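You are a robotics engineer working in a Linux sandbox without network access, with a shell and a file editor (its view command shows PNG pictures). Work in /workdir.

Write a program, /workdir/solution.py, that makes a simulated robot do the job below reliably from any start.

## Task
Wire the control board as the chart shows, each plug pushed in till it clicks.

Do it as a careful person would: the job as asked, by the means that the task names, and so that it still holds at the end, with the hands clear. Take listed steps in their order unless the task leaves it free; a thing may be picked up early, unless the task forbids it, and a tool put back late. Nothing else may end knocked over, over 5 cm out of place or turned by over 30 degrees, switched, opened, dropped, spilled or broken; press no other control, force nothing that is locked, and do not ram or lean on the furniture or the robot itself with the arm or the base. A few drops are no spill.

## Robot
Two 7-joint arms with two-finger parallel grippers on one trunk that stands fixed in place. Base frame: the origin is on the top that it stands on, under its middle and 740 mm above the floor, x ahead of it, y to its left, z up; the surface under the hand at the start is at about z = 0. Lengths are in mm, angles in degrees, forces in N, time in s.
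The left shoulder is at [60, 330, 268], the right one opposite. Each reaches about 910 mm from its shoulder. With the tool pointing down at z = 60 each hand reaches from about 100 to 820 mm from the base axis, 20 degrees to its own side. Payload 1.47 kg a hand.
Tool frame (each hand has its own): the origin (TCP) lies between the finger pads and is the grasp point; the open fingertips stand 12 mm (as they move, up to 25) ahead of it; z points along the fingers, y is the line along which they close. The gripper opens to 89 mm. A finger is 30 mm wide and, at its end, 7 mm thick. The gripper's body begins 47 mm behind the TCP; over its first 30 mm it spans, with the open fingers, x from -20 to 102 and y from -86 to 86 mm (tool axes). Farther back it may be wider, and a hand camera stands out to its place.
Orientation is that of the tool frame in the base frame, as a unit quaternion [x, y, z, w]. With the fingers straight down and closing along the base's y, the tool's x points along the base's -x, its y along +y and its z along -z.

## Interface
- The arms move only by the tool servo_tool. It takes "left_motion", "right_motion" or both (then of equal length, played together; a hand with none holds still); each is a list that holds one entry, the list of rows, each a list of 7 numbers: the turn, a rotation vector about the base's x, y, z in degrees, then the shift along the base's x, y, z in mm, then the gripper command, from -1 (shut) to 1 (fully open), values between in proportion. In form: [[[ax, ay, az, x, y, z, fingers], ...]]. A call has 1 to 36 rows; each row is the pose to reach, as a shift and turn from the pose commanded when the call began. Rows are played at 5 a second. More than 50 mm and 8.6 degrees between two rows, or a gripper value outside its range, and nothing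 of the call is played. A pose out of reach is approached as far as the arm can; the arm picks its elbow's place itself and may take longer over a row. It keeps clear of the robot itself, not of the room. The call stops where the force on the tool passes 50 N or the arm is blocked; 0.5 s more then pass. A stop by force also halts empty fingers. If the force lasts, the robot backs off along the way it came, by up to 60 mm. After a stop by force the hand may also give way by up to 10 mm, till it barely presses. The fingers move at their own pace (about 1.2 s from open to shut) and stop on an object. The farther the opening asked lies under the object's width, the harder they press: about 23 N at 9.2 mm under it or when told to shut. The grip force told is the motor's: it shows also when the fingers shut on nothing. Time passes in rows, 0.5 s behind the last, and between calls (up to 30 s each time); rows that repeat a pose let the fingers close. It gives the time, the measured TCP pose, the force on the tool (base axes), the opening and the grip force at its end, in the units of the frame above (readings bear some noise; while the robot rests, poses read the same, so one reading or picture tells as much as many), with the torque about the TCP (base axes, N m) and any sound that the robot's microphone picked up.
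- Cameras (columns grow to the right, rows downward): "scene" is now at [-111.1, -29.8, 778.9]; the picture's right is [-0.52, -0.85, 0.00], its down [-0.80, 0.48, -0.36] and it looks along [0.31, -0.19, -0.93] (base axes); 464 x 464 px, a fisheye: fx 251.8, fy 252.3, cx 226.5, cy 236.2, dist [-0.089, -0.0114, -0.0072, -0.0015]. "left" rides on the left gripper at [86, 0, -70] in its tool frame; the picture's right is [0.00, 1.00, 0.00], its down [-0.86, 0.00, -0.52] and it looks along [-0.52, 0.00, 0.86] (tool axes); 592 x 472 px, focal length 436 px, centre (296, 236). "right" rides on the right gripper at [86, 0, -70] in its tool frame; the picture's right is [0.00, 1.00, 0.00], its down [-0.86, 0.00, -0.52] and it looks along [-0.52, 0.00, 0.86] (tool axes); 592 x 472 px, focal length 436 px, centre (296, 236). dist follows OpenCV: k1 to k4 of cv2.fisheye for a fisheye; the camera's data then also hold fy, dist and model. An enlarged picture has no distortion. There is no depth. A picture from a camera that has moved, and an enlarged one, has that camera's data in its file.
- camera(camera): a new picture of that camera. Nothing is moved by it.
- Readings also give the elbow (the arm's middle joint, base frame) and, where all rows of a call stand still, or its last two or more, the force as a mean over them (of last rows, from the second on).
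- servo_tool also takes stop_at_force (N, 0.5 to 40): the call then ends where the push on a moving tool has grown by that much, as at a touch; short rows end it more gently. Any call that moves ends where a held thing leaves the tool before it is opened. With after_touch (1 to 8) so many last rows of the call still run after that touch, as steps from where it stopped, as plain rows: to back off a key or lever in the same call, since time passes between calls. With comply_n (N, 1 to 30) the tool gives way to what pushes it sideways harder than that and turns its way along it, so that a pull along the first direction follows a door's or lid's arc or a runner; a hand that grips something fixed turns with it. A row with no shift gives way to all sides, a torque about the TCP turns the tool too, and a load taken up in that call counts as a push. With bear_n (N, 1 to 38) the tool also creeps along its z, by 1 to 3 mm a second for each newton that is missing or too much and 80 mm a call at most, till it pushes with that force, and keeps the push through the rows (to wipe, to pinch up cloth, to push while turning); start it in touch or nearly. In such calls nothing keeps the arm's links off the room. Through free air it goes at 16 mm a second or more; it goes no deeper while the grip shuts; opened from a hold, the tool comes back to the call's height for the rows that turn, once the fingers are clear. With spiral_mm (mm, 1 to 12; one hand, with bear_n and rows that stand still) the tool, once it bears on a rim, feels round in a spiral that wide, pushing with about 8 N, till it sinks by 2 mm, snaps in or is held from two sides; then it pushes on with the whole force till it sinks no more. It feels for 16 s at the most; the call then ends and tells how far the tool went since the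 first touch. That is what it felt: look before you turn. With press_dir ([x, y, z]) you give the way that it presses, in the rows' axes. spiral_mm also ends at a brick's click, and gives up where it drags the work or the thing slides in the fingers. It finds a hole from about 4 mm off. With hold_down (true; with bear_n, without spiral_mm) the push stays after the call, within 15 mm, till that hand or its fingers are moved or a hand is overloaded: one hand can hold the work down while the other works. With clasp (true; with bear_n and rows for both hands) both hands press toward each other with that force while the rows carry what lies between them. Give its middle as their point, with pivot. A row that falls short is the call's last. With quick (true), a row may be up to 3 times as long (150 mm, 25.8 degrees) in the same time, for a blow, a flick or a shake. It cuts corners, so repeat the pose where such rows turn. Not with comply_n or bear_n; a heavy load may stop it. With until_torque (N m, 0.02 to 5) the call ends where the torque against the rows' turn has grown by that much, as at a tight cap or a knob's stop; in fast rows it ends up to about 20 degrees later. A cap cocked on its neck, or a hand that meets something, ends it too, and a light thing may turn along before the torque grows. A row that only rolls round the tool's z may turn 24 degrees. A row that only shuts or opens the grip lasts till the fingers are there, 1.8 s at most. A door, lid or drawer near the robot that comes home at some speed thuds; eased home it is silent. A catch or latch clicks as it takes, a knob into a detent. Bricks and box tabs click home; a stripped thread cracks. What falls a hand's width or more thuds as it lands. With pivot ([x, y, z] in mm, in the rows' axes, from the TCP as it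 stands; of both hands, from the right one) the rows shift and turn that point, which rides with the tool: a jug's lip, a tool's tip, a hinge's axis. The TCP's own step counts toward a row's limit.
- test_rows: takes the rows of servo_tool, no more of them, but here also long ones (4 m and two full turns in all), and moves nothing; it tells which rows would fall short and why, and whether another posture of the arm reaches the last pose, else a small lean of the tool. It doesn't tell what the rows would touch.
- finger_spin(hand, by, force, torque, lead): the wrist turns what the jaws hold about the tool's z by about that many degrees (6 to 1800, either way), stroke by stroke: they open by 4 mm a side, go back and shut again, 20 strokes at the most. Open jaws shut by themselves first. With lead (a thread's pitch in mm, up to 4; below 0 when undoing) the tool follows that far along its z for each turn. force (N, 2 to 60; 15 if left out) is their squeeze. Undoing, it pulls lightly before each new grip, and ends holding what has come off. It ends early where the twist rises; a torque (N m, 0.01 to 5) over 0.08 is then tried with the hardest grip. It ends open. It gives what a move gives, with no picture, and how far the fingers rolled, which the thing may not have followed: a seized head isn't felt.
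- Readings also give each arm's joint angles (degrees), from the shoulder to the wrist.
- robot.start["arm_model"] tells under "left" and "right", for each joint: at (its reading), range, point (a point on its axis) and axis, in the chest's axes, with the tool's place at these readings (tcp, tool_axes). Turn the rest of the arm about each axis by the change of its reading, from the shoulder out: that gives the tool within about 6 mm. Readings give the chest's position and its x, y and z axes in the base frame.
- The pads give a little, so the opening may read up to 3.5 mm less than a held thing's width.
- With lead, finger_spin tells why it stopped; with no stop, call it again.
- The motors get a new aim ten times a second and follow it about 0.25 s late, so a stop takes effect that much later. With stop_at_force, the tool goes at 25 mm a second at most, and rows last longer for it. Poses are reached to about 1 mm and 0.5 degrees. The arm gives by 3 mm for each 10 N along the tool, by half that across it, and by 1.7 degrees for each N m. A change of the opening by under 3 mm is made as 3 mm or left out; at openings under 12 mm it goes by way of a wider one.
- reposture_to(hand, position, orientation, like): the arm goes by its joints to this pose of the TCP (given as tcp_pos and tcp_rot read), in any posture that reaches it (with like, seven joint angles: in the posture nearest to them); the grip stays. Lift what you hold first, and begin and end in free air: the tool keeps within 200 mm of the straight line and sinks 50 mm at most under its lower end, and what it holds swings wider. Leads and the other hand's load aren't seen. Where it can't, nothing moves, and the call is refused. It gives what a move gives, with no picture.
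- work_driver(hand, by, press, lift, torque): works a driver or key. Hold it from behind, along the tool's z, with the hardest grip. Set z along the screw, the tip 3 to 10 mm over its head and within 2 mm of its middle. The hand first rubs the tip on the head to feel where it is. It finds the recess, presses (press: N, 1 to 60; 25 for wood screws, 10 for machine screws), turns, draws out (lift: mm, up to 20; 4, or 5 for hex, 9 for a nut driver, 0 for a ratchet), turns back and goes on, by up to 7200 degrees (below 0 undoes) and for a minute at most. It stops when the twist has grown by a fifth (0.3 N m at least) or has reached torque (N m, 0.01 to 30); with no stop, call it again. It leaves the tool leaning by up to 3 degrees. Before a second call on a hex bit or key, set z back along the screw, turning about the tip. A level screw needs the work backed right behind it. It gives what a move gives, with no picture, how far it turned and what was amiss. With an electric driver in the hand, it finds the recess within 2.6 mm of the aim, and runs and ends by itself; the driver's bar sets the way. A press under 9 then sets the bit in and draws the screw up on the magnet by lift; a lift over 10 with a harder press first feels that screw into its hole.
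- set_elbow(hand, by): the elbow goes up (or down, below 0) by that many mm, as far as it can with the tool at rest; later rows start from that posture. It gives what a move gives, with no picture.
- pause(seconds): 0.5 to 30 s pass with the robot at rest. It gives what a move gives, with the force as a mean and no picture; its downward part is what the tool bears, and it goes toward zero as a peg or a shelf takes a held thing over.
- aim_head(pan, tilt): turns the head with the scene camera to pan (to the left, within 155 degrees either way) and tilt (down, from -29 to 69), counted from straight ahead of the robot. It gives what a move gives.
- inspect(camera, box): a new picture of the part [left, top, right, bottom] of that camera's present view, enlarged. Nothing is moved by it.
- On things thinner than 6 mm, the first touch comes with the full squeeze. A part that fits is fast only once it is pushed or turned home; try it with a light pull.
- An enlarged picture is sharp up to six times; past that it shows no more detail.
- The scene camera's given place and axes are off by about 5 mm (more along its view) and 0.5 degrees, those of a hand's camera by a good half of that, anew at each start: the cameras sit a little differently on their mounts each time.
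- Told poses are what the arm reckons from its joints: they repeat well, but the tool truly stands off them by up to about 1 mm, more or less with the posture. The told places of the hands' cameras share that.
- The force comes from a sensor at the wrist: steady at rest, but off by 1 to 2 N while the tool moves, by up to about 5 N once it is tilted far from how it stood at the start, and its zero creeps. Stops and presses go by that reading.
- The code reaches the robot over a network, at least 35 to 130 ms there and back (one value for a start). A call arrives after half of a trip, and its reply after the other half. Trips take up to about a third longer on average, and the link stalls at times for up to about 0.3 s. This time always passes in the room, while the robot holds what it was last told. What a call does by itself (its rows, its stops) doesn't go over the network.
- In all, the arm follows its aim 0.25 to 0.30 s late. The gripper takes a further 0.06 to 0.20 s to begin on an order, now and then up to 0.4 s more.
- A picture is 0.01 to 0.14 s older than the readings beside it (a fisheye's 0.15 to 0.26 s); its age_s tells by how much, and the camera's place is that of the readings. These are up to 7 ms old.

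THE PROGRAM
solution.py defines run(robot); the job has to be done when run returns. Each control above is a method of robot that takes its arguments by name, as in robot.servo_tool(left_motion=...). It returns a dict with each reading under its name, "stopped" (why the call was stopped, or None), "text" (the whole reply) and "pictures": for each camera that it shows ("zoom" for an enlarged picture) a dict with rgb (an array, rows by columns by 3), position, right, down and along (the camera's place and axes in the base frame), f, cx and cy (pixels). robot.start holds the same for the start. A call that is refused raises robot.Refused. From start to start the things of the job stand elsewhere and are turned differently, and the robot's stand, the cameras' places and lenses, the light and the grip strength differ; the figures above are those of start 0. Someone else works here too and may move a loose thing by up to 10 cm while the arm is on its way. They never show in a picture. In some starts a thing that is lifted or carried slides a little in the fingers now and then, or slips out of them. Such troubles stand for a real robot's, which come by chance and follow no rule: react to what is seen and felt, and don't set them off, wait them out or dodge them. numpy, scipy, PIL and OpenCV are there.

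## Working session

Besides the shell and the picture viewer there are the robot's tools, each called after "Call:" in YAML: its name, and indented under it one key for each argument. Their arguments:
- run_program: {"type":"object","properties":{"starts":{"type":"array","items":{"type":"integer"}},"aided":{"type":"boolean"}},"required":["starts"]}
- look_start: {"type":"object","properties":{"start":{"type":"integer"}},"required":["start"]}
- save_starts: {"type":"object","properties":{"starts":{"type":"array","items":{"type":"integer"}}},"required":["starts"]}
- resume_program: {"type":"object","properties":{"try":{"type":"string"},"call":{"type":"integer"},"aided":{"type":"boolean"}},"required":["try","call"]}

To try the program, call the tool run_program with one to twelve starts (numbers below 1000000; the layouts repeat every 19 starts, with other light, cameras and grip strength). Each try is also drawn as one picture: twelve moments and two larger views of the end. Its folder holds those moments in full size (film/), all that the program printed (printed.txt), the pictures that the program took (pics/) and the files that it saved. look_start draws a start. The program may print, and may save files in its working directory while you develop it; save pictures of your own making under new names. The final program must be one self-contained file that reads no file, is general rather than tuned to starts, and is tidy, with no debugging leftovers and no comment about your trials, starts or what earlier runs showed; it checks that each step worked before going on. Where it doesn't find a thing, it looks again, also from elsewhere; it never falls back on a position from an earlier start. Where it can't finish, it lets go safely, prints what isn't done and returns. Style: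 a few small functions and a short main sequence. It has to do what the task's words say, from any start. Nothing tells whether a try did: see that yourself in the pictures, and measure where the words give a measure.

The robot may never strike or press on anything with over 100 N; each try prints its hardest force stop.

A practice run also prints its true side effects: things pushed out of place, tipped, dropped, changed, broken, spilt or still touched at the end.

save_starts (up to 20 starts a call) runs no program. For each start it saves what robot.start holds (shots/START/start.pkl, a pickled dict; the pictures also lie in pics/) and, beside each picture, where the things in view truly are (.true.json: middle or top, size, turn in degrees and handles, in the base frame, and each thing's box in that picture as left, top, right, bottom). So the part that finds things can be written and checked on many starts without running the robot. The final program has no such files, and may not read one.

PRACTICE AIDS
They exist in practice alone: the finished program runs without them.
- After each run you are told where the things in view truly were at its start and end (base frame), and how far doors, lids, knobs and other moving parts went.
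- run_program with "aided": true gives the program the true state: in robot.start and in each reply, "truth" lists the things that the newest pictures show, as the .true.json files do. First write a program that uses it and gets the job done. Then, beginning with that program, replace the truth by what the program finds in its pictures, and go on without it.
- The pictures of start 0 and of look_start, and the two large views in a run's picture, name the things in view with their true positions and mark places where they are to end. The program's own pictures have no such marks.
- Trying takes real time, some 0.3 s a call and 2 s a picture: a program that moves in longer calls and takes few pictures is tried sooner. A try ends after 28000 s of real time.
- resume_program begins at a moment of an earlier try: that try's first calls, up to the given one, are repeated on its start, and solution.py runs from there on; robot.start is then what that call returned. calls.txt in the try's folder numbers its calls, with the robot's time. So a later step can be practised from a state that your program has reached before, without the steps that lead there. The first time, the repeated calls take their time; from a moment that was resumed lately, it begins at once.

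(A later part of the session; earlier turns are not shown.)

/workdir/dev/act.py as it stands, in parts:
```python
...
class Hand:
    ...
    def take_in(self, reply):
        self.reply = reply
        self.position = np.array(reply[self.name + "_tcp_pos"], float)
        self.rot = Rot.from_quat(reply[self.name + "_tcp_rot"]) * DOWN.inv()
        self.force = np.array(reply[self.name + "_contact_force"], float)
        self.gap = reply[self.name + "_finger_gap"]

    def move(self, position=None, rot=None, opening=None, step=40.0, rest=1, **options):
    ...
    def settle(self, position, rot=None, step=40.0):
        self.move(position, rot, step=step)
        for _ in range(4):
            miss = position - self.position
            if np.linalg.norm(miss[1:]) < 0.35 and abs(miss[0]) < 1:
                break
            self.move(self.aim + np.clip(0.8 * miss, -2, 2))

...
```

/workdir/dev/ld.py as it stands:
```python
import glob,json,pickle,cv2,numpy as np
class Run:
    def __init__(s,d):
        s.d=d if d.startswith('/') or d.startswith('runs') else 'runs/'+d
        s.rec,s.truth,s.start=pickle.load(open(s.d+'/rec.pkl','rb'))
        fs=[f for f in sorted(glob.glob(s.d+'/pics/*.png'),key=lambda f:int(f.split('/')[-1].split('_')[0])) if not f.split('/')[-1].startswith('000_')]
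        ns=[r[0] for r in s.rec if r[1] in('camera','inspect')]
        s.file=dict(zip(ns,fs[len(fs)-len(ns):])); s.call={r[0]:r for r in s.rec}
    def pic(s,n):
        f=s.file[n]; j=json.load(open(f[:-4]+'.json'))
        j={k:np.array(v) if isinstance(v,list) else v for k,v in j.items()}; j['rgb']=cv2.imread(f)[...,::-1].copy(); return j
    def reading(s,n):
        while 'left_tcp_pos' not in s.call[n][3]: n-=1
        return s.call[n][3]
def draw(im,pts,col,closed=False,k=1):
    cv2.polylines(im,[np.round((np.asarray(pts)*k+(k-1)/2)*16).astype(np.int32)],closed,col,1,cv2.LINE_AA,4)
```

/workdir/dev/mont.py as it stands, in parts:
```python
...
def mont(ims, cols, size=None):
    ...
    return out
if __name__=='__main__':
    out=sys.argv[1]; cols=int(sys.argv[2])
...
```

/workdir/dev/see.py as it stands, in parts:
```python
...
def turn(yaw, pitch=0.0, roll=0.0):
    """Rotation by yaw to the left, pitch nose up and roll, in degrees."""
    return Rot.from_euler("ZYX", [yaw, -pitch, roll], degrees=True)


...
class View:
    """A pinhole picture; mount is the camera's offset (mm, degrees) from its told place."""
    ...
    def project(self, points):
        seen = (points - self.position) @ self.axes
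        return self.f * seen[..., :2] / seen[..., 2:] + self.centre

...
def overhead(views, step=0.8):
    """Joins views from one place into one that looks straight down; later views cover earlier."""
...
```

```bash
cd /workdir; grep -v "push\|held\|down\|shut\|close" runs/014_start19/log.txt | cut -c1-260 | head -120; ls runs/014_start19 runs/014_start19/film
```

```text
  25 calib left 17 0.21 [ -0.9  -0.4  -2.3   0.2   0.1   0.5 401.  242.1]
  39 calib right 18 0.17 [ -1.6  -0.8   0.2   0.2   0.3   0.  401.7 241.9]
  42 scene mount [ 0.5 -2.4  6.4  0.5 -0.2  0.2] 0.2
  42 MOUNTS [[-0.934, -0.39, -2.303, 0.209, 0.148, 0.535], [-1.573, -0.814, 0.211, 0.164, 0.274, 0.035]] [0.512, -2.441, 6.39, 0.455, -0.168, 0.183] [[401.01, 241.04, 26.0], [401.11, -301.07, 26.0]]
  47 survey [([300, 193], [286, 234], 9), ([304, 109], [300, 152], 6), ([310, 58], [306, 16], 4), ([351, -60], [284, -21], 42), ([347, -18], [282, -63], 41), ([345, -333], [355, -292], 4), ([329, -189], [327, -231], 4)] [] 14
  47   options [(0.0, 193, 2), (0.0, 234, 0), (16.0, 193, 0), (16.9, 234, 2)]
  47 JOB left blue[299.8, 193.3, 6.0, 21.5, 0.0, 0.0]/1.00 -> 2 [401.2 132.3  26. ] cost 0.0 back 7
  83 survey [(2, [332, 252], 9), ([356, 80], [372, 95], 7), ([355, -292], [345, -333], 4), ([327, -231], [329, -189], 4), ([351, -60], [284, -21], 41), ([306, 16], [310, 58], 4), ([347, -18], [282, -63], 41)] [] 14
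  83 JOB left blue[332.1, 252.4, 6.0, 44.4, -0.0, -0.0]/1.00 -> 0 [401. 241.  26.] cost 0.0 back 7
 123 survey [(0, 2, 11), ([352, 80], [362, 96], 7), ([345, -333], [355, -292], 4), ([310, 58], [306, 16], 4), ([284, -21], [351, -60], 41), ([327, -231], [329, -189], 4), ([347, -18], [282, -63], 40)] [] 14
 123   options [(20.4, 96, 1), (30.5, 80, 3), (36.4, 96, 3), (37.9, 80, 1)]
 123 JOB left orange[361.9, 96.3, 6.0, -31.1, -0.0, 0.0]/0.82 -> 1 [401.1 181.3  26. ] cost 20.4 back 7
 123   tug 16 5.4 [331.7 116.1   4.1] -38 by 55.0 25.0 3.8
 142 survey [(0, 2, 13), ([345, -333], [355, -292], 4), ([329, -189], [327, -231], 4), ([351, -60], [284, -21], 41), ([310, 58], [306, 16], 4), ([347, -18], [282, -63], 40)] [orange[292.0, 89.6, 6.0, -47.4, 0.0, -0.0]/0.80] 13
 142   options [(0.0, 16, 5), (7.9, -21, 4), (8.0, -18, 4), (13.8, -21, 5), (13.8, -18, 5)]
 142 JOB left yellow[306.5, 16.3, 6.0, -3.6, 0.0, 0.0]/0.98 -> 5 [401.4  16.1  26. ] cost 0.0 back 7
 239 survey [(0, 2, 13), (5, [366, 80], 5), ([355, -292], [345, -333], 4), ([327, -231], [329, -189], 4), ([351, -60], [284, -21], 42), ([347, -18], [282, -63], 41)] [orange[292.0, 89.5, 6.0, -47.7, 0.0, -0.0]/0.80] 13
 239 JOB left yellow[365.6, 79.9, 6.0, 16.0, 0.0, -0.0]/0.99 -> 4 [401.3  58.1  26. ] cost 0.0 back 7
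 274 survey [(0, 2, 13), (4, 5, 8), ([327, -231], [329, -189], 4), ([355, -292], [345, -333], 4), ([347, -18], [282, -63], 41), ([351, -60], [284, -21], 43)] [orange[292.0, 89.6, 6.0, -47.3, 0.0, -0.0]/0.80] 13
 274   options [(-0.0, -18, 6), (0.0, -21, 6), (0.0, -60, 9), (2.0, -63, 9), (16.0, -60, 6)]
 274 JOB right yellow[347.2, -18.3, 6.0, 5.3, 0.0, -0.0]/0.99 -> 6 [401.4 -19.9  26. ] cost 0.0 back 7
 364 survey [(0, 2, 13), (4, 5, 8), (6, [377, -53], 8), ([345, -333], [355, -292], 4), ([327, -231], [329, -189], 4), ([282, -62], [284, -21], 4)] [orange[292.1, 89.6, 6.0, -47.4, 0.0, -0.0]/0.80] 13
 364 JOB right yellow[376.7, -53.2, 6.0, 0.9, 0.0, -0.0]/1.00 -> 9 [ 401.3 -130.1   26. ] cost 2.7 back 7
 401 survey [(0, 2, 13), (4, 5, 8), (6, 9, 8), ([355, -293], [345, -333], 4), ([327, -231], [329, -189], 4), ([282, -62], [284, -21], 4)] [orange[292.0, 89.6, 6.0, -47.4, 0.0, -0.0]/0.80] 13
 401   options [(0.7, -62, 10), (10.0, -21, 7), (16.0, -62, 7), (17.8, -21, 10), (18.1, -189, 7)]
 401 JOB right yellow[282.0, -61.7, 6.0, -0.4, 0.0, -0.0]/0.99 -> 10 [ 401.3 -166.2   26. ] cost 0.0 back 7
 467 survey [(0, 2, 13), (4, 5, 8), (6, 9, 8), (10, [319, -27], 4), ([327, -231], [329, -189], 4), ([345, -333], [355, -292], 4)] [orange[292.0, 89.6, 6.0, -47.5, 0.0, 0.0]/0.80] 13
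 467 JOB right yellow[319.2, -26.9, 6.0, 56.9, 0.0, 0.0]/0.99 -> 7 [401.4 -56.9  26. ] cost 0.0 back 7
 549 survey [(0, 2, 13), (4, 5, 8), (6, 9, 7), (7, 10, 4), ([355, -292], [345, -333], 4), ([327, -231], [329, -189], 4)] [orange[292.1, 89.6, 6.0, -47.6, 0.0, -0.0]/0.80] 13
 549   options [(0.9, -189, 8), (10.0, -231, 11), (10.2, -189, 11), (12.9, -292, 8), (16.7, -292, 11)]
 549 JOB right yellow[329.2, -188.9, 6.0, -4.0, 0.0, -0.0]/0.99 -> 8 [401.3 -93.   26. ] cost 0.3 back 7
 640 survey [(0, 2, 13), (4, 5, 8), (6, 9, 8), (7, [334, -219], 4), (8, 10, 4), ([355, -292], [345, -333], 4)] [orange[292.0, 89.6, 6.0, -47.4, 0.0, -0.0]/0.80] 13
 640   options [(0.0, -292, 12), (7.3, -292, 13), (10.0, -333, 13), (16.8, -333, 12)]
 640 JOB right yellow[354.9, -292.4, 6.0, -15.5, 0.0, -0.0]/0.99 -> 12 [ 401.2 -239.4   26. ] cost 0.0 back 7
 679 survey [(0, 2, 13), (4, 5, 8), (6, 9, 8), (7, [334, -219], 4), (8, 10, 4), (12, [348, -332], 5)] [orange[292.0, 89.6, 6.0, -47.6, 0.0, -0.0]/0.80] 13
 679 JOB right yellow[347.8, -331.7, 6.0, -31.7, 0.0, -0.0]/0.99 -> 13 [ 401.1 -301.1   26. ] cost 0.0 back 7
      !! 726 servo_tool []  pop
 776 survey [(0, 2, 13), (4, 5, 8), (6, 9, 8), (7, [334, -219], 4), (8, 10, 4), (12, 13, 8)] [orange[292.0, 89.5, 6.0, -47.7, 0.0, -0.0]/0.80] 13
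 776 seated 11 [0, 2, 4, 5, 6, 7, 8, 9, 10, 12, 13] wrong [7, 8, 10]
real 726
runs/014_start19:
calls.txt
film
film.png
log.txt
pics
printed.txt
rec.pkl
solution.py

runs/014_start19/film:
00_0s.png
01_45s.png
02_93s.png
03_125s.png
04_189s.png
05_294s.png
06_432s.png
07_544s.png
08_671s.png
09_749s.png
10_876s.png
11_998s.png
```

View /workdir/runs/014_start19/film.png

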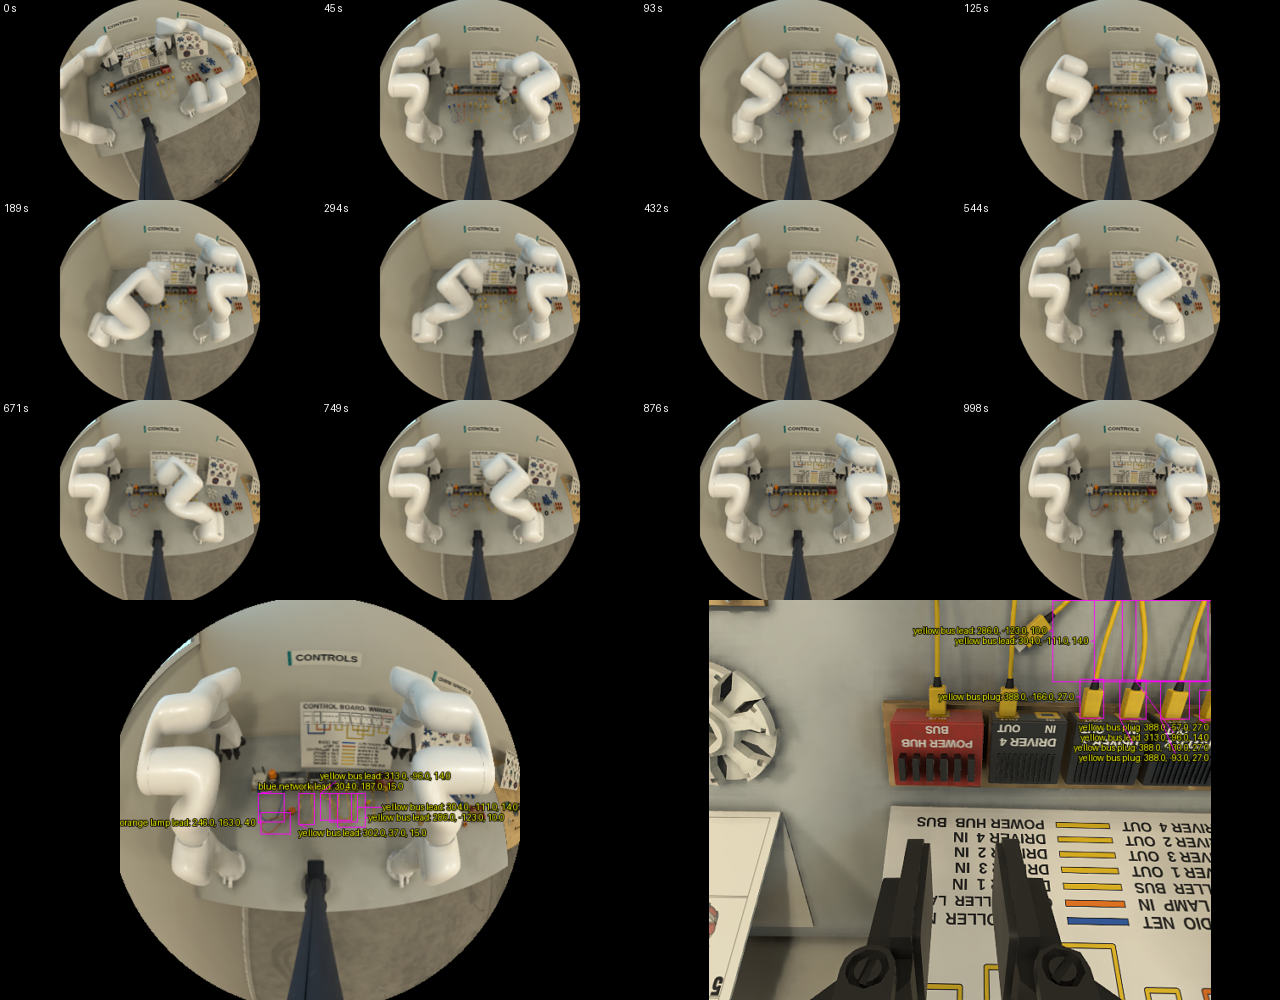

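```bash
cd /workdir; grep "push\|held" runs/014_start19/log.txt | cut -c1-220 | head -80
```

```text
  64   held blue[7.2, -0.5, -22.4, 0.0, 0.3, 0.0]/0.97 d [-0.1  0.   1.4 -0.   0.3  0. ] 1.0 hole [-0.2 -0.1] 0.97
  71     push [-3.0, -0.3, 0.2] (3.1, 3.9, 1.5) (5.8, 4.0, 1.5) (6.7, 7.9, 4.9) (7.7, 12.3, 5.8) (11.9, 8.9, 4.8) CLICK
 100   held blue[6.9, 0.6, -21.7, 0.0, 0.5, 0.0]/0.95 d [-0.  -1.1  1.3 -0.   0.2  0. ] 1.0 hole [-0.7 -0.5] 0.97
 111     push [-2.5, 0.3, 0.4] (2.7, 4.5, 4.0) (5.0, 5.0, 4.6) (6.1, 8.8, 5.9) (7.2, 12.6, 6.8) (11.4, 9.3, 5.5) CLICK
 159   held yellow[7.3, -0.2, -21.4, 0.0, 0.3, 0.0]/0.98 d [-0.8 -0.1  1.  -0.1  0.3  0. ] 1.0 hole [ 0.  -0.1] 0.91
 164     push [-3.0, -0.3, 0.2] (0.7, 9.7, 5.1) (1.0, 14.2, 6.3) MISS
 171     push [-3.5, 1.0, -2.1] (-1.6, 13.4, 3.7) MISS
 175     push [-2.5, 0.1, 0.2] (-1.5, 12.6, 3.7) MISS
 183     push [-2.9, -0.6, -0.3] (-0.3, 9.3, 2.4) (2.0, 11.6, 2.9) MISS
 186   held yellow[6.4, -0.3, -20.3, 0.0, 0.7, 0.0]/1.00 d [ 0.5 -0.1  0.  -0.   0.3  0. ] 1.0 hole [-0.2  0.1] 0.91
 191     push [-3.5, -0.1, 0.1] (1.1, 9.8, 4.7) (1.3, 13.7, 5.8) MISS
 199     push [-2.5, 0.3, 0.4] (0.1, 8.8, 4.9) (1.7, 10.6, 5.2) MISS
 203     push [-3.1, -0.0, 0.3] (-0.7, 13.2, 6.3) MISS
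 206   held yellow[6.9, -0.3, -20.3, 0.0, 0.9, 0.0]/1.00 d [-0.1  0.  -0.2  0.   0.9  0. ] 1.0 hole [-0.2 -0.2] 0.91
 212     push [-2.8, -0.1, 0.3] (-0.3, 7.8, 1.8) (-0.1, 14.2, 4.3) MISS
 220     push [-3.0, 0.3, 0.1] (1.2, 6.8, -0.6) (1.5, 12.1, 2.0) MISS
 227     push [-3.5, -0.1, 0.1] (1.4, 9.0, 4.6) (3.2, 10.7, 4.8) (4.3, 13.8, 6.0) (8.0, 13.4, 5.7) CLICK
 256   held yellow[6.7, -0.7, -21.8, 0.0, 0.4, 0.0]/0.96 d [ 0.   0.2  1.6  0.1 -0.2 -0. ] 1.0 hole [-0.3 -0.3] 0.92
 262     push [-3.4, -0.0, -0.2] (1.5, 8.5, 5.3) (3.2, 10.6, 5.5) (3.7, 13.9, 6.2) (8.0, 13.0, 6.2) CLICK
 291   held yellow[7.7, 0.3, -21.5, 0.0, 0.6, 0.0]/0.98 d [-0.8  0.4  1.   0.  -0.1  0. ] 1.0 hole [0.4 0. ] 0.92
 295     push [-3.1, -0.2, -0.2] (1.0, 7.9, 4.6) (1.2, 12.7, 6.0) MISS
 303     push [-2.6, -0.3, 1.2] (-0.3, 8.1, 3.4) (0.0, 14.1, 5.9) MISS
 306     push [-3.1, 0.1, 0.2] (-1.8, 12.8, 3.8) MISS
 309     push [-2.8, -0.1, -0.1] (-0.4, 10.5, 3.6) MISS
 312   held yellow[6.9, 0.7, -20.5, 0.0, 0.6, 0.0]/1.00 d [-0.2 -0.2  0.   0.1  1.  -0. ] 1.0 hole [ 0.2 -0.2] 0.92
 316     push [-3.3, 0.3, 0.1] (0.8, 8.7, 4.9) (2.5, 11.7, 6.1) MISS
 319     push [-3.8, -0.0, -0.1] (-3.0, 16.1, 5.0) MISS
 324     push [-3.5, 0.2, 0.1] (-3.1, 16.7, 4.9) MISS
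 327   held yellow[6.8, 0.5, -20.5, 0.0, 1.6, 0.0]/1.00 d [-0.1  0.2 -0.   0.   0.2  0. ] 1.0 hole [ 0.3 -0.1] 0.91
 331     push [-3.2, 0.0, 0.1] (-0.8, 9.5, 2.9) (-0.6, 16.1, 5.1) MISS
 339     push [-2.4, -0.6, -0.2] (1.0, 5.0, -0.3) (1.4, 10.3, 1.7) MISS
 346     push [-3.1, -0.5, 0.6] (-0.2, 10.3, 3.7) MISS
 352     push [-3.5, -0.3, -0.1] (1.2, 7.4, 4.5) (2.7, 9.1, 4.7) (3.8, 13.3, 5.7) (7.6, 12.6, 6.0) CLICK
 381   held yellow[6.7, 0.0, -21.0, 0.0, 0.5, 0.0]/0.97 d [-0.5  0.9  1.2  0.   0.3 -0. ] 1.0 hole [ 0.5 -0.1] 0.9
 389     push [-3.6, 0.1, -0.1] (1.0, 7.9, 4.9) (2.6, 10.0, 5.6) (3.8, 13.7, 6.8) (7.6, 13.8, 6.7) CLICK
 418   held yellow[6.9, 0.2, -21.9, 0.0, 0.4, 0.0]/0.92 d [-0.7  0.5  1.1  0.   0.1  0. ] 1.0 hole [ 0.3 -0.3] 0.89
 426     push [-3.2, -0.5, 0.1] (1.4, 9.4, 5.4) (2.4, 10.6, 5.8) MISS
 430     push [-3.3, -0.1, -0.1] (-2.8, 13.9, 3.9) MISS
 434     push [-3.1, 0.1, -0.1] (-2.8, 14.5, 4.7) MISS
 442     push [-2.7, 0.2, 0.5] (-0.7, 7.2, -1.2) (1.2, 11.1, 3.4) MISS
 445   held yellow[6.1, 0.7, -20.8, 0.0, 0.5, 0.0]/1.00 d [-0.2 -0.   0.4 -0.   3.6  0. ] 1.0 hole [ 0.4 -0.3] 0.88
 455     push [-2.6, -0.2, 0.1] (1.1, 8.4, 5.4) (2.7, 10.9, 5.6) (3.4, 14.5, 7.2) (7.3, 12.2, 6.4) CLICK
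 484   held yellow[7.7, -0.6, -21.3, 0.0, 0.6, 0.0]/0.98 d [-1.6  1.2  1.2  0.1  0.1 -0. ] 1.0 hole [ 0.2 -0.3] 0.92
 489     push [-3.2, -0.2, -0.3] (0.5, 9.3, 5.2) (0.9, 15.1, 6.8) MISS
 496     push [-2.5, 0.6, -0.7] (-1.6, 12.3, 3.5) MISS
 500     push [-3.0, -0.2, -0.1] (-1.5, 12.8, 3.6) MISS
 503     push [-3.9, -0.1, -0.3] (0.5, 10.1, 3.2) MISS
 506   held yellow[6.0, 0.6, -20.1, 0.0, 0.7, 0.0]/1.00 d [-0.1  0.2  0.4  0.   2.2 -0. ] 1.0 hole [0.4 0. ] 0.91
 510     push [-3.3, -0.2, -0.1] (0.6, 8.4, 4.6) (1.0, 12.3, 6.3) MISS
 517     push [-2.5, 0.3, 0.2] (-1.2, 13.8, 6.9) MISS
 520     push [-3.4, -0.2, -0.0] (-1.6, 12.9, 3.4) MISS
 523   held yellow[5.9, 0.8, -19.7, 0.0, 2.9, 0.0]/1.00 d [ 0.4 -0.1 -0.2 -0.1  0.6 -0. ] 1.0 hole [0.2 0. ] 0.9
 531     push [-2.2, -0.1, 0.9] (-0.3, 8.4, 2.6) (-0.1, 14.5, 3.2) MISS
 537     push [-3.7, -0.1, -0.2] (1.3, 7.8, 0.8) (2.8, 10.5, 1.7) (3.8, 13.8, 2.3) (7.8, 12.8, 1.6) CLICK
 566   held yellow[7.1, 0.2, -21.6, 0.0, 0.4, 0.0]/0.86 d [-1.2  0.5  1.5 -0.   0.3 -0. ] 1.0 hole [ 0.2 -0.3] 0.92
 573     push [-3.2, 0.1, 0.3] (0.6, 7.6, 5.3) (2.3, 10.3, 5.7) MISS
 576     push [-3.2, -0.1, 0.0] (-2.8, 15.5, 4.2) MISS
 579     push [-3.4, -0.3, 0.0] (-3.1, 16.7, 5.4) MISS
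 582     push [-3.5, -0.1, 0.0] (0.2, 11.3, 5.9) MISS
 585   held yellow[5.9, 0.7, -20.1, 0.0, 0.7, 0.0]/1.00 d [ 0.1  0.   0.2 -0.1  1.4 -0. ] 1.0 hole [0.4 0. ] 0.91
 593     push [-3.2, -0.1, 0.3] (0.6, 8.3, 4.6) (1.0, 12.1, 5.9) MISS
 601     push [-2.5, 0.4, -0.9] (-1.6, 9.8, 3.2) (-1.4, 16.2, 5.5) MISS
 608     push [-2.9, 0.5, 0.1] (0.3, 10.4, 7.9) MISS
 611   held yellow[6.0, 0.7, -19.9, 0.0, 2.1, 0.0]/1.00 d [-0.1 -0.2 -0.2  0.   0.7 -0. ] 1.0 hole [ 0.1 -0.2] 0.91
 618     push [-3.9, 0.3, 0.2] (-0.5, 13.9, 4.2) MISS
 628     push [-3.4, 0.5, -0.4] (1.4, 8.4, 0.7) (2.8, 10.2, 1.0) (3.8, 13.5, 1.8) (7.9, 11.3, 0.5) CLICK
 657   held yellow[7.4, 0.3, -21.6, 0.0, 0.7, 0.0]/0.97 d [-1.   0.5  1.5 -0.  -0.3 -0. ] 1.0 hole [ 0.2 -0.3] 0.87
 667     push [-2.1, 0.1, 0.1] (0.8, 8.5, 6.0) (2.2, 9.2, 6.2) (3.2, 13.5, 7.5) (7.2, 11.3, 5.4) CLICK
 696   held yellow[7.1, -0.4, -21.1, 0.0, 0.2, 0.0]/0.89 d [-0.3  1.3  0.6 -0.   0.3  0. ] 1.0 hole [ 0.2 -0.7] 0.86
 704     push [-3.3, -0.8, 0.1] (0.5, 9.2, 5.6) (2.3, 11.0, 6.5) MISS
 707     push [-3.5, 0.1, -0.3] (-3.0, 15.9, 4.9) MISS
 712     push [-3.5, -0.1, -0.2] (-3.2, 14.1, 6.4) MISS
 725     push [-2.7, 0.1, 0.8] (0.2, 8.8, 3.4) (4.7, 6.2, 2.0) (4.9, 10.5, 3.6) (5.1, 16.2, 5.9) (5.2, 21.4, 7.1) (6.0, 25.7, 6.6) (7.4, 28.7, 6.0) MISS
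 728   held yellow[6.8, 0.9, -20.4, 0.0, 0.6, 0.0]/1.00 d [-1.8 -0.   1.4  0.   6.4  0. ] 1.0 hole [ 0.  -0.5] 0.87
 735     push [-3.2, 0.7, 0.1] (0.4, 12.1, 8.5) MISS
 742     push [-2.9, 0.3, 0.0] (-1.1, 12.8, 3.7) MISS
 745     push [-3.4, 0.0, 0.0] (-1.0, 12.5, 4.5) MISS
 748   held yellow[5.0, 0.9, -19.1, 0.0, 6.9, 0.0]/1.00 d [-0.   0.1 -0.  -0.   0.2 -0. ] 1.0 hole [ 0.1 -0.7] 0.87
 755     push [-2.8, -0.1, 0.3] (-0.9, 10.8, 3.0) MISS
 764     push [-3.5, -0.0, 0.1] (1.6, 6.4, -0.9) (2.1, 9.7, 0.2) (3.8, 12.9, 1.2) (7.4, 12.2, 0.7) CLICK
```

```bash
cd /workdir; grep -l "spiral_mm\|comply_n\|bear_n" dev/*.py; ls shots | tr '\n' ' '; ls shots/0 shots/0/pics; python3 -c "
import json,glob
j=json.load(open(glob.glob('shots/0/pics/*scene*.true.json')[0]))
print(type(j)); 
for t in (j if isinstance(j,list) else j[list(j)[0]])[:60]:
    if 'plug' in str(t) or 'lead' in str(t): print(str(t)[:230])
" | head -12; nproc; cat dev/v2.py | head -40
```

```text
0 1 10 11 12 13 14 15 16 17 18 2 3 4 5 6 7 8 9 shots/0:
pics
start.pkl

shots/0/pics:
000_left.json
000_left.png
000_left.true.json
000_right.json
000_right.png
000_right.true.json
000_scene.json
000_scene.png
000_scene.true.json
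<class 'dict'>
2
import sys,pickle,time; sys.path.insert(0,'/workdir/dev')
from see import *; from mont import mont
ims=[]
for s in range(19,25):
    t=time.time()
    rs=[pickle.load(open(f'runs/009_start{s}/t{k}.pkl','rb')) for k in range(3)]
    v=overhead([View(r['pictures']['zoom']) for r in rs]); t1=time.time()
    S=find_board(v); t2=time.time()
    im=np.clip(v.picture['rgb'][...,::-1]*1.3,0,255).astype(np.uint8).copy()
    for p in v.project(S): cv2.circle(im,tuple(p.round().astype(int)),2,(0,255,0),-1)
    fs=[find_socket(v,c,m,5) for c,m in zip(COLOURS,S)]
    print(s,S[0],'sock',np.round([f[1] for f in fs],2),np.round([f[0][1]-m[1] for f,m in zip(fs,S)],1))
    for c in MIX:
        P=find_plugs(v,c,S[0,0]); print('  ',c,len(P),np.round([p.score for p in P],2))
        for p in P:
            cv2.polylines(im,[v.project(p.point([[-12,-7,6],[12,-7,6],[20,0,6],[12,7,6],[-12,7,6]])).round().astype(int)],True,(255,0,255),1)
        t3=time.time()
        for i,p in enumerate(P):
            b=follow_cable(v,p,P); o=np.argsort([x[0] for x in b]); w=b[o[0]][1]
            print('     ',i,o[0],'%.1f %.1f len %d'%(b[o[0]][0],b[o[1]][0],4*len(w)-4),end=';')
            cv2.polylines(im,[v.project(np.c_[w,np.full(len(w),2)]).round().astype(int)],False,[(255,0,0),(0,0,255),(0,255,0),(255,255,0),(255,0,255)][min(i,o[0])%5],1)
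        print()
    print('  t',t1-t,t2-t1,time.time()-t3)
    ims.append(im[60:580,120:1220])
cv2.imwrite('dev/v.png',cv2.resize(mont(ims,2),None,fx=.85,fy=.85,interpolation=cv2.INTER_AREA))Traceback (most recent call last):
  File "<string>", line 5, in <module>
    for t in (j if isinstance(j,list) else j[list(j)[0]])[:60]:
             ~~~~~~~~~~~~~~~~~~~~~~~~~~~~~~~~~~~~~~~~~~~~^^^^^
TypeError: 'float' object is not subscriptable
```

```bash
cd /workdir; python3 -c "
import json,glob
j=json.load(open('shots/0/pics/000_scene.true.json'))
print(j.keys())
for k,v in j.items():
    if isinstance(v,list):
        for t in v:
            if 'plug' in str(t) or 'lead' in str(t): print(str(t)[:260])
" | head -14
```

```text
dict_keys(['time_s', 'things'])
{'name': 'blue network lead', 'centre': [211.0, 183.0, 4.0], 'corners': [[157.0, 184.0, 6.0], [175.0, 147.0, 6.0], [282.0, 187.0, 6.0], [268.0, 227.0, 6.0]], 'top_z': 7.0, 'box': [108, 258, 137, 290]}
{'name': 'orange lamp lead', 'centre': [214.0, 129.0, 4.0], 'corners': [[161.0, 147.0, 2.0], [170.0, 106.0, 2.0], [285.0, 109.0, 6.0], [280.0, 152.0, 7.0]], 'top_z': 7.0, 'box': [123, 247, 148, 284]}
{'name': 'yellow bus lead', 'centre': [221.0, 45.0, 3.0], 'corners': [[173.0, 28.0, 2.0], [287.0, 18.0, 6.0], [291.0, 60.0, 6.0], [172.0, 69.0, 2.0]], 'top_z': 6.0, 'box': [144, 235, 169, 271]}
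{'name': 'yellow bus lead', 'centre': [195.0, -40.0, 3.0], 'corners': [[145.0, -19.0, 2.0], [149.0, -60.0, 2.0], [263.0, -63.0, 6.0], [264.0, -21.0, 6.0]], 'top_z': 6.0, 'box': [167, 229, 194, 264]}
{'name': 'yellow bus lead', 'centre': [289.0, -88.0, 3.0], 'corners': [[248.0, -118.0, 2.0], [270.0, -141.0, 2.0], [328.0, -20.0, 6.0], [323.0, -21.0, 6.0]], 'top_z': 6.0, 'box': [160, 213, 199, 226]}
{'name': 'yellow bus plug', 'centre': [347.0, -18.0, 6.0], 'size': [14.0, 12.0, 40.0], 'yaw': -84.0, 'tilt': 90, 'foot_top_z': [0.0, 12.0]}
{'name': 'yellow bus plug', 'centre': [351.0, -60.0, 6.0], 'size': [14.0, 12.0, 40.0], 'yaw': -84.0, 'tilt': 90, 'foot_top_z': [0.0, 12.0]}
{'name': 'yellow bus lead', 'centre': [241.0, -206.0, 3.0], 'corners': [[194.0, -225.0, 2.0], [308.0, -230.0, 6.0], [310.0, -188.0, 6.0], [191.0, -183.0, 2.0]], 'top_z': 6.0, 'box': [203, 196, 229, 229]}
{'name': 'yellow bus plug', 'centre': [329.0, -189.0, 6.0], 'size': [14.0, 12.0, 40.0], 'yaw': -93.0, 'tilt': 90, 'foot_top_z': [0.0, 12.0]}
{'name': 'yellow bus plug', 'centre': [327.0, -231.0, 6.0], 'size': [14.0, 12.0, 40.0], 'yaw': -93.0, 'tilt': 90, 'foot_top_z': [0.0, 12.0]}
{'name': 'yellow bus lead', 'centre': [265.0, -291.0, 3.0], 'corners': [[215.0, -300.0, 2.0], [326.0, -328.0, 6.0], [336.0, -287.0, 6.0], [221.0, -259.0, 2.0]], 'top_z': 6.0, 'box': [222, 181, 246, 213]}
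{'name': 'yellow bus plug', 'centre': [355.0, -292.0, 6.0], 'size': [14.0, 12.0, 40.0], 'yaw': -104.0, 'tilt': 90, 'foot_top_z': [0.0, 12.0]}
{'name': 'yellow bus plug', 'centre': [344.0, -333.0, 6.0], 'size': [14.0, 12.0, 40.0], 'yaw': -104.0, 'tilt': 90, 'foot_top_z': [0.0, 12.0]}
```

```bash
cd /workdir; cat > dev/lay.py <<'E'
import json,glob,cv2,numpy as np,sys
sys.path.insert(0,'dev'); from mont import mont
ims=[]
names=set()
for s in range(19):
    im=np.full((190,520,3),235,np.uint8); P=lambda p:(int((520-p[1])/2),int((490-p[0])/2))
    seen=set()
    for f in glob.glob(f'shots/{s}/pics/*.true.json'):
        for t in json.load(open(f))['things']:
            names.add(t['name'])
            key=(t['name'],tuple(t['centre']))
            if key in seen: continue
            seen.add(key)
            col={'b':(200,80,0),'o':(0,90,255),'y':(0,170,170)}.get(t['name'][0],(0,0,0))
            if 'lead' in t['name']: cv2.polylines(im,[np.array([P(c) for c in t['corners']])],True,col,1)
            elif 'plug' in t['name']: cv2.circle(im,P(t['centre']),3,col,-1)
            elif 'board' in t['name'] and 'size' in t:
                c=t['centre']; L=max(t['size'][:2]); W=min(t['size'][:2]); cv2.rectangle(im,P([c[0]-W/2,c[1]-L/2]),P([c[0]+W/2,c[1]+L/2]),(90,90,90),1)
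    cv2.putText(im,str(s),(5,15),0,.5,(0,0,0)); ims.append(im)
print(names)
cv2.imwrite('dev/v.png',mont(ims+[ims[0]*0]*2,3))
E
python3 dev/lay.py
```

```text
{'wiring chart', 'left roller board', 'yellow bus lead', 'orange lamp plug', 'omni wheel hub', 'white middle plate', 'omni wheel leaflet', 'red roller', 'blue network lead', 'blue network plug', 'yellow bus plug', 'orange lamp lead'}
```

View /workdir/dev/v.png

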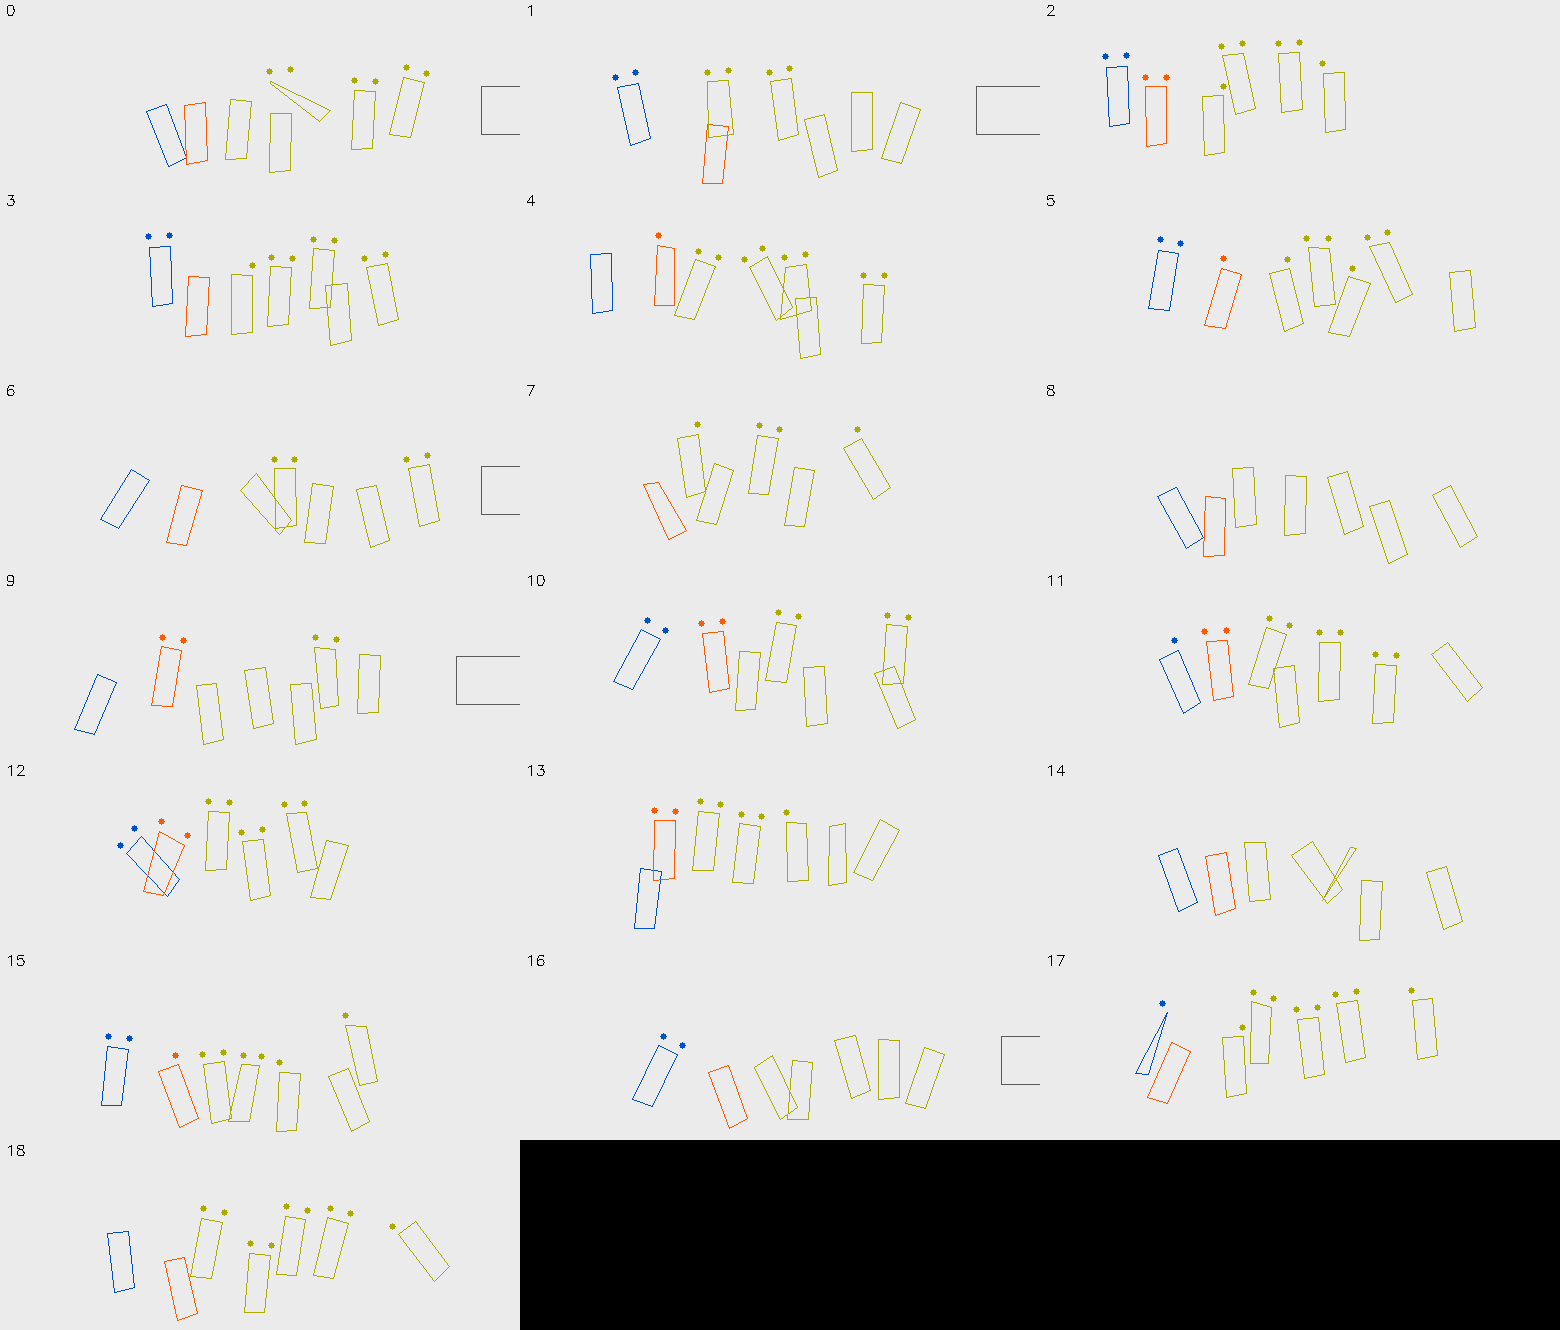

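```bash
cd /workdir; cat > dev/sv.py <<'E'
import sys,re; sys.path.insert(0,'/workdir/dev')
from see import *; from ld import *; from mont import mont
def mounts(R):
    l=[x for x in open(R.d+'/log.txt') if 'MOUNTS' in x][0].split('MOUNTS')[1]
    return eval('['+l.replace(']] [',']], [').replace('] [[','], [[')+']')
def surveys(R): return [int(x.split()[0]) for x in open(R.d+'/log.txt') if ' survey ' in x]
def over(R,n):
    m=np.array(mounts(R)[1]); return overhead([View(R.pic(k),m) for k in range(n-3,n+1)])
def crop(v,x0,x1,y0,y1):
    a=v.project(np.array([x1,y1,0.])).astype(int); b=v.project(np.array([x0,y0,0.])).astype(int)
    return np.clip(v.picture['rgb'][...,::-1]*1.45,0,255).astype(np.uint8)[max(a[1],0):b[1],max(a[0],0):b[0]].copy()
if __name__=='__main__':
    R=Run(sys.argv[1]); cols=int(sys.argv[2]); box=eval(sys.argv[3]); k=float(sys.argv[4]); ns=[int(a) for a in sys.argv[5:]] or surveys(R)
    ims=[]
    for n in ns:
        im=crop(over(R,n),*box); im=cv2.resize(im,None,fx=k,fy=k,interpolation=cv2.INTER_AREA if k<1 else cv2.INTER_CUBIC); cv2.putText(im,str(n),(3,im.shape[0]-6),0,.5,(0,0,255),1); ims.append(im)
    while len(ims)%cols: ims.append(ims[0]*0)
    cv2.imwrite('/workdir/dev/v.png',mont(ims,cols))
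E
python3 dev/sv.py 014_start19 2 "(130,420,-380,320)" 0.9 47 83 123 142 467 640
```

```text
(no output)
```

View /workdir/dev/v.png

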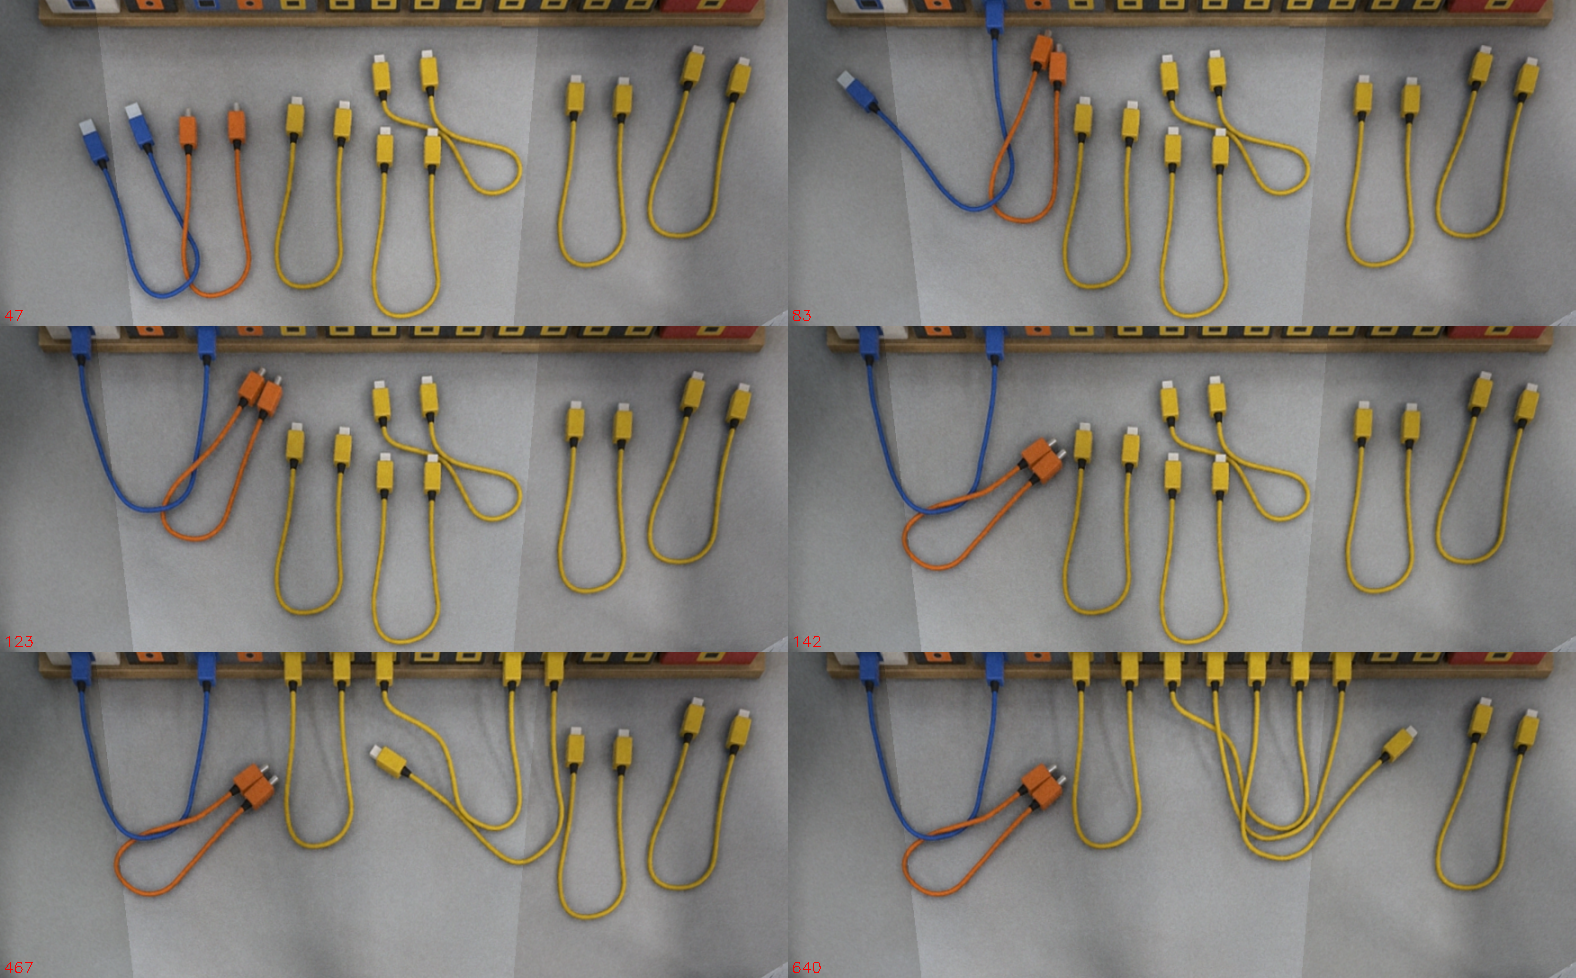

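```bash
cd /workdir; cat dev/e1.py | head -40; python3 - <<'E'
import sys; sys.path.insert(0,'dev')
from ld import *
R=Run('014_start19')
for n in range(156,166):
    c=R.call[n]; print(n,c[1],np.round(c[2].get('left_motion',[[[0]]])[0][-1],1),c[3].get('left_tcp_pos'),c[3].get('left_contact_force'),c[3].get('clock'))
E
```

```text
from act import *
import act
def run(robot):
    note=act.note
    h=Hand(robot,'left'); h.opening=0
    def tr(tag):
        x=robot.camera(camera='left')
        note(tag,h.position,[(t['centre'],t['yaw']+90,t['tilt']) for t in x['truth'] if 'plug' in t['name'] and 'blue' in t['name'] and t['centre'][2]<22],h.reply.get('heard'))
    h.move([368,388,62],turn(0)); tr('start')
    for y in (410,430,450,470,490,470,450,430,410,390,370):
        h.move([368,y,62],step=10); tr('a')
    h.move([395,370,62],step=10); tr('fw')
    for y in (390,410,430,450,470,450,430,410,391.2):
        h.move([395,y,62],step=10); tr('b')
    h.settle(np.array([404,389.6,47.5]),step=10); tr('pre')
    h.settle(np.array([415,389.6,47.5]),step=5); tr('pre')
    z=h.force
    for k in range(10):
        h.move(h.aim+[2.5,0,0],step=2); note(h.position,h.force-z,h.reply.get('heard'))
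        if h.reply.get('heard'): break
    tr('in')
    for k in range(14):
        h.move(h.aim-[1.5,0,0],step=2,rest=2); note(h.position,h.force-z,h.reply.get('heard'))
156 servo_tool [ 0.  0.  0.  5.  0.  0. -1.] [350.7, 15.7, 64.2] [-0.1, 0.3, -0.3] 203.7
157 servo_tool [  0.    0.    0.    5.    0.  -17.6  -1. ] [355.8, 16.5, 46.4] [0.2, 0.4, -0.1] 205.2
158 servo_tool [ 0.  0.  0.  0.  0.  0. -1.] [355.8, 16.5, 46.7] [0.2, 0.2, -0.1] 206.7
159 inspect [0] None None None
160 servo_tool [ 0.   0.3  0.   9.   0.1 -1.1 -1. ] [365.0, 16.1, 45.5] [0.0, 0.4, -0.2] 207.9
161 servo_tool [ 0.  0.  0.  7.  0.  0. -1.] [372.1, 16.3, 45.5] [0.0, 0.2, -0.2] 209.2
162 servo_tool [ 0.   0.   0.   0.   0.   0.6 -1. ] [372.1, 16.1, 46.5] [0.1, 0.3, -0.3] 210.3
163 servo_tool [ 0.   0.   0.   7.5  0.   0.  -1. ] [375.8, 15.8, 47.2] [-9.6, 1.1, 4.8] 212.3
164 servo_tool [ 0.   0.   0.   2.5  0.   0.  -1. ] [376.1, 15.8, 47.4] [-14.1, 3.4, 6.0] 213.6
165 servo_tool [  0.   0.   0. -11.   0.   0.  -1.] [371.2, 16.1, 46.0] [0.0, 0.3, -0.2] 215.3
```

```bash
cd /workdir; cat > dev/e2.py <<'E'
from act import *
import act
def run(robot):
    note=act.note
    h=Hand(robot,'left'); h.opening=0
    for off in ((0,1.6),(0,0),(2.5,1.6),(0,4.3),(-2,-0.8),(-2.5,3.5)):
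        h.settle(np.array([371,16.2+off[0],46.3+off[1]]),step=5)
        p=h.position; t=h.reply['clock']
        r=robot.servo_tool(left_motion=[[[0,0,0,0,0,0,-1]]*3],bear_n=20,spiral_mm=3.5,press_dir=[1,0,0]); h.take_in(r)
        note(off,p,h.position,h.force,r.get('heard'),round(r['clock']-t,1),[l for l in r['text'].split('\n') if not any(k in l for k in('tcp_','joint','elbow','chest','head','force:','torque','gap'))])
        h.aim,h.aim_rot=h.position,h.rot
        x=robot.camera(camera='left'); note([(t['centre'],t['yaw']+90,t['tilt']) for t in x['truth'] if 'plug' in t['name'] and abs(t['centre'][1]-16)<6])
        h.move(h.aim-[16,0,0],step=2); note('  out',h.position,h.reply.get('heard'))
        h.move(h.aim,turn(0))
E
cat > solution.py <<'E'
import sys
sys.path.insert(0,'/workdir/dev')
def run(robot):
    import shim,act,e2
    act.run=e2.run
    shim.go(robot,act)
E
```

```text
(no output)
```

Call:
resume_program:
  try: "014_start19"
  call: 161
  aided: true

```text
start 19: the program ran to its end; ended at 288 s after 38 calls; force stops 0; side effects: cb lead3 b is still touched; picture: runs/015_start19/film.png
truly, at the start (base frame, mm): blue network lead middle [211.0, 183.0, 4.0]; orange lamp lead middle [214.0, 129.0, 4.0]; yellow bus lead middle [221.0, 45.0, 3.0]; yellow bus lead middle [195.0, -40.0, 3.0]; yellow bus lead middle [289.0, -88.0, 3.0]; yellow bus plug middle [347.0, -18.0, 6.0], turned -84.0 degrees; yellow bus plug middle [351.0, -60.0, 6.0], turned -84.0 degrees; yellow bus lead middle [241.0, -206.0, 3.0]; yellow bus plug middle [329.0, -189.0, 6.0], turned -93.0 degrees; yellow bus plug middle [327.0, -231.0, 6.0], turned -93.0 degrees; yellow bus lead middle [265.0, -291.0, 3.0]; yellow bus plug middle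 [355.0, -292.0, 6.0], turned -104.0 degrees; yellow bus plug middle [344.0, -333.0, 6.0], turned -104.0 degrees; wiring chart middle [611.0, -147.0, 133.0], turned -91.0 degrees; white middle plate middle [420.0, -520.0, 15.0], turned -80.0 degrees; left roller board middle [270.0, -515.0, 5.0], turned -90.0 degrees
truly, at the end (base frame, mm): orange lamp plug middle [304.0, 98.0, 7.0], turned -142.0 degrees; orange lamp plug middle [292.0, 89.0, 6.0], turned -138.0 degrees; yellow bus lead middle [284.0, 37.0, 10.0]; yellow bus plug middle [367.0, 81.0, 6.0], turned -74.0 degrees; yellow bus plug middle [373.0, 15.0, 28.0], turned -90.0 degrees; yellow bus lead middle [195.0, -40.0, 3.0]; yellow bus plug middle [283.0, -21.0, 6.0], turned -91.0 degrees; yellow bus lead middle [289.0, -88.0, 3.0]; yellow bus plug middle [347.0, -18.0, 6.0], turned -84.0 degrees; yellow bus plug middle [351.0, -60.0, 6.0], turned -84.0 degrees; yellow bus lead middle [241.0, -206.0, 3.0]; yellow bus plug middle [329.0, -189.0, 6.0], turned -93.0 degrees; yellow bus plug middle [327.0, -231.0, 6.0], turned -93.0 degrees; yellow bus lead middle [265.0, -291.0, 3.0]; yellow bus plug middle [355.0, -292.0, 6.0], turned -104.0 degrees; yellow bus plug middle [344.0, -333.0, 6.0], turned -104.0 degrees
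  37   out [367.5  16.1  48.3] pop
real 74
```

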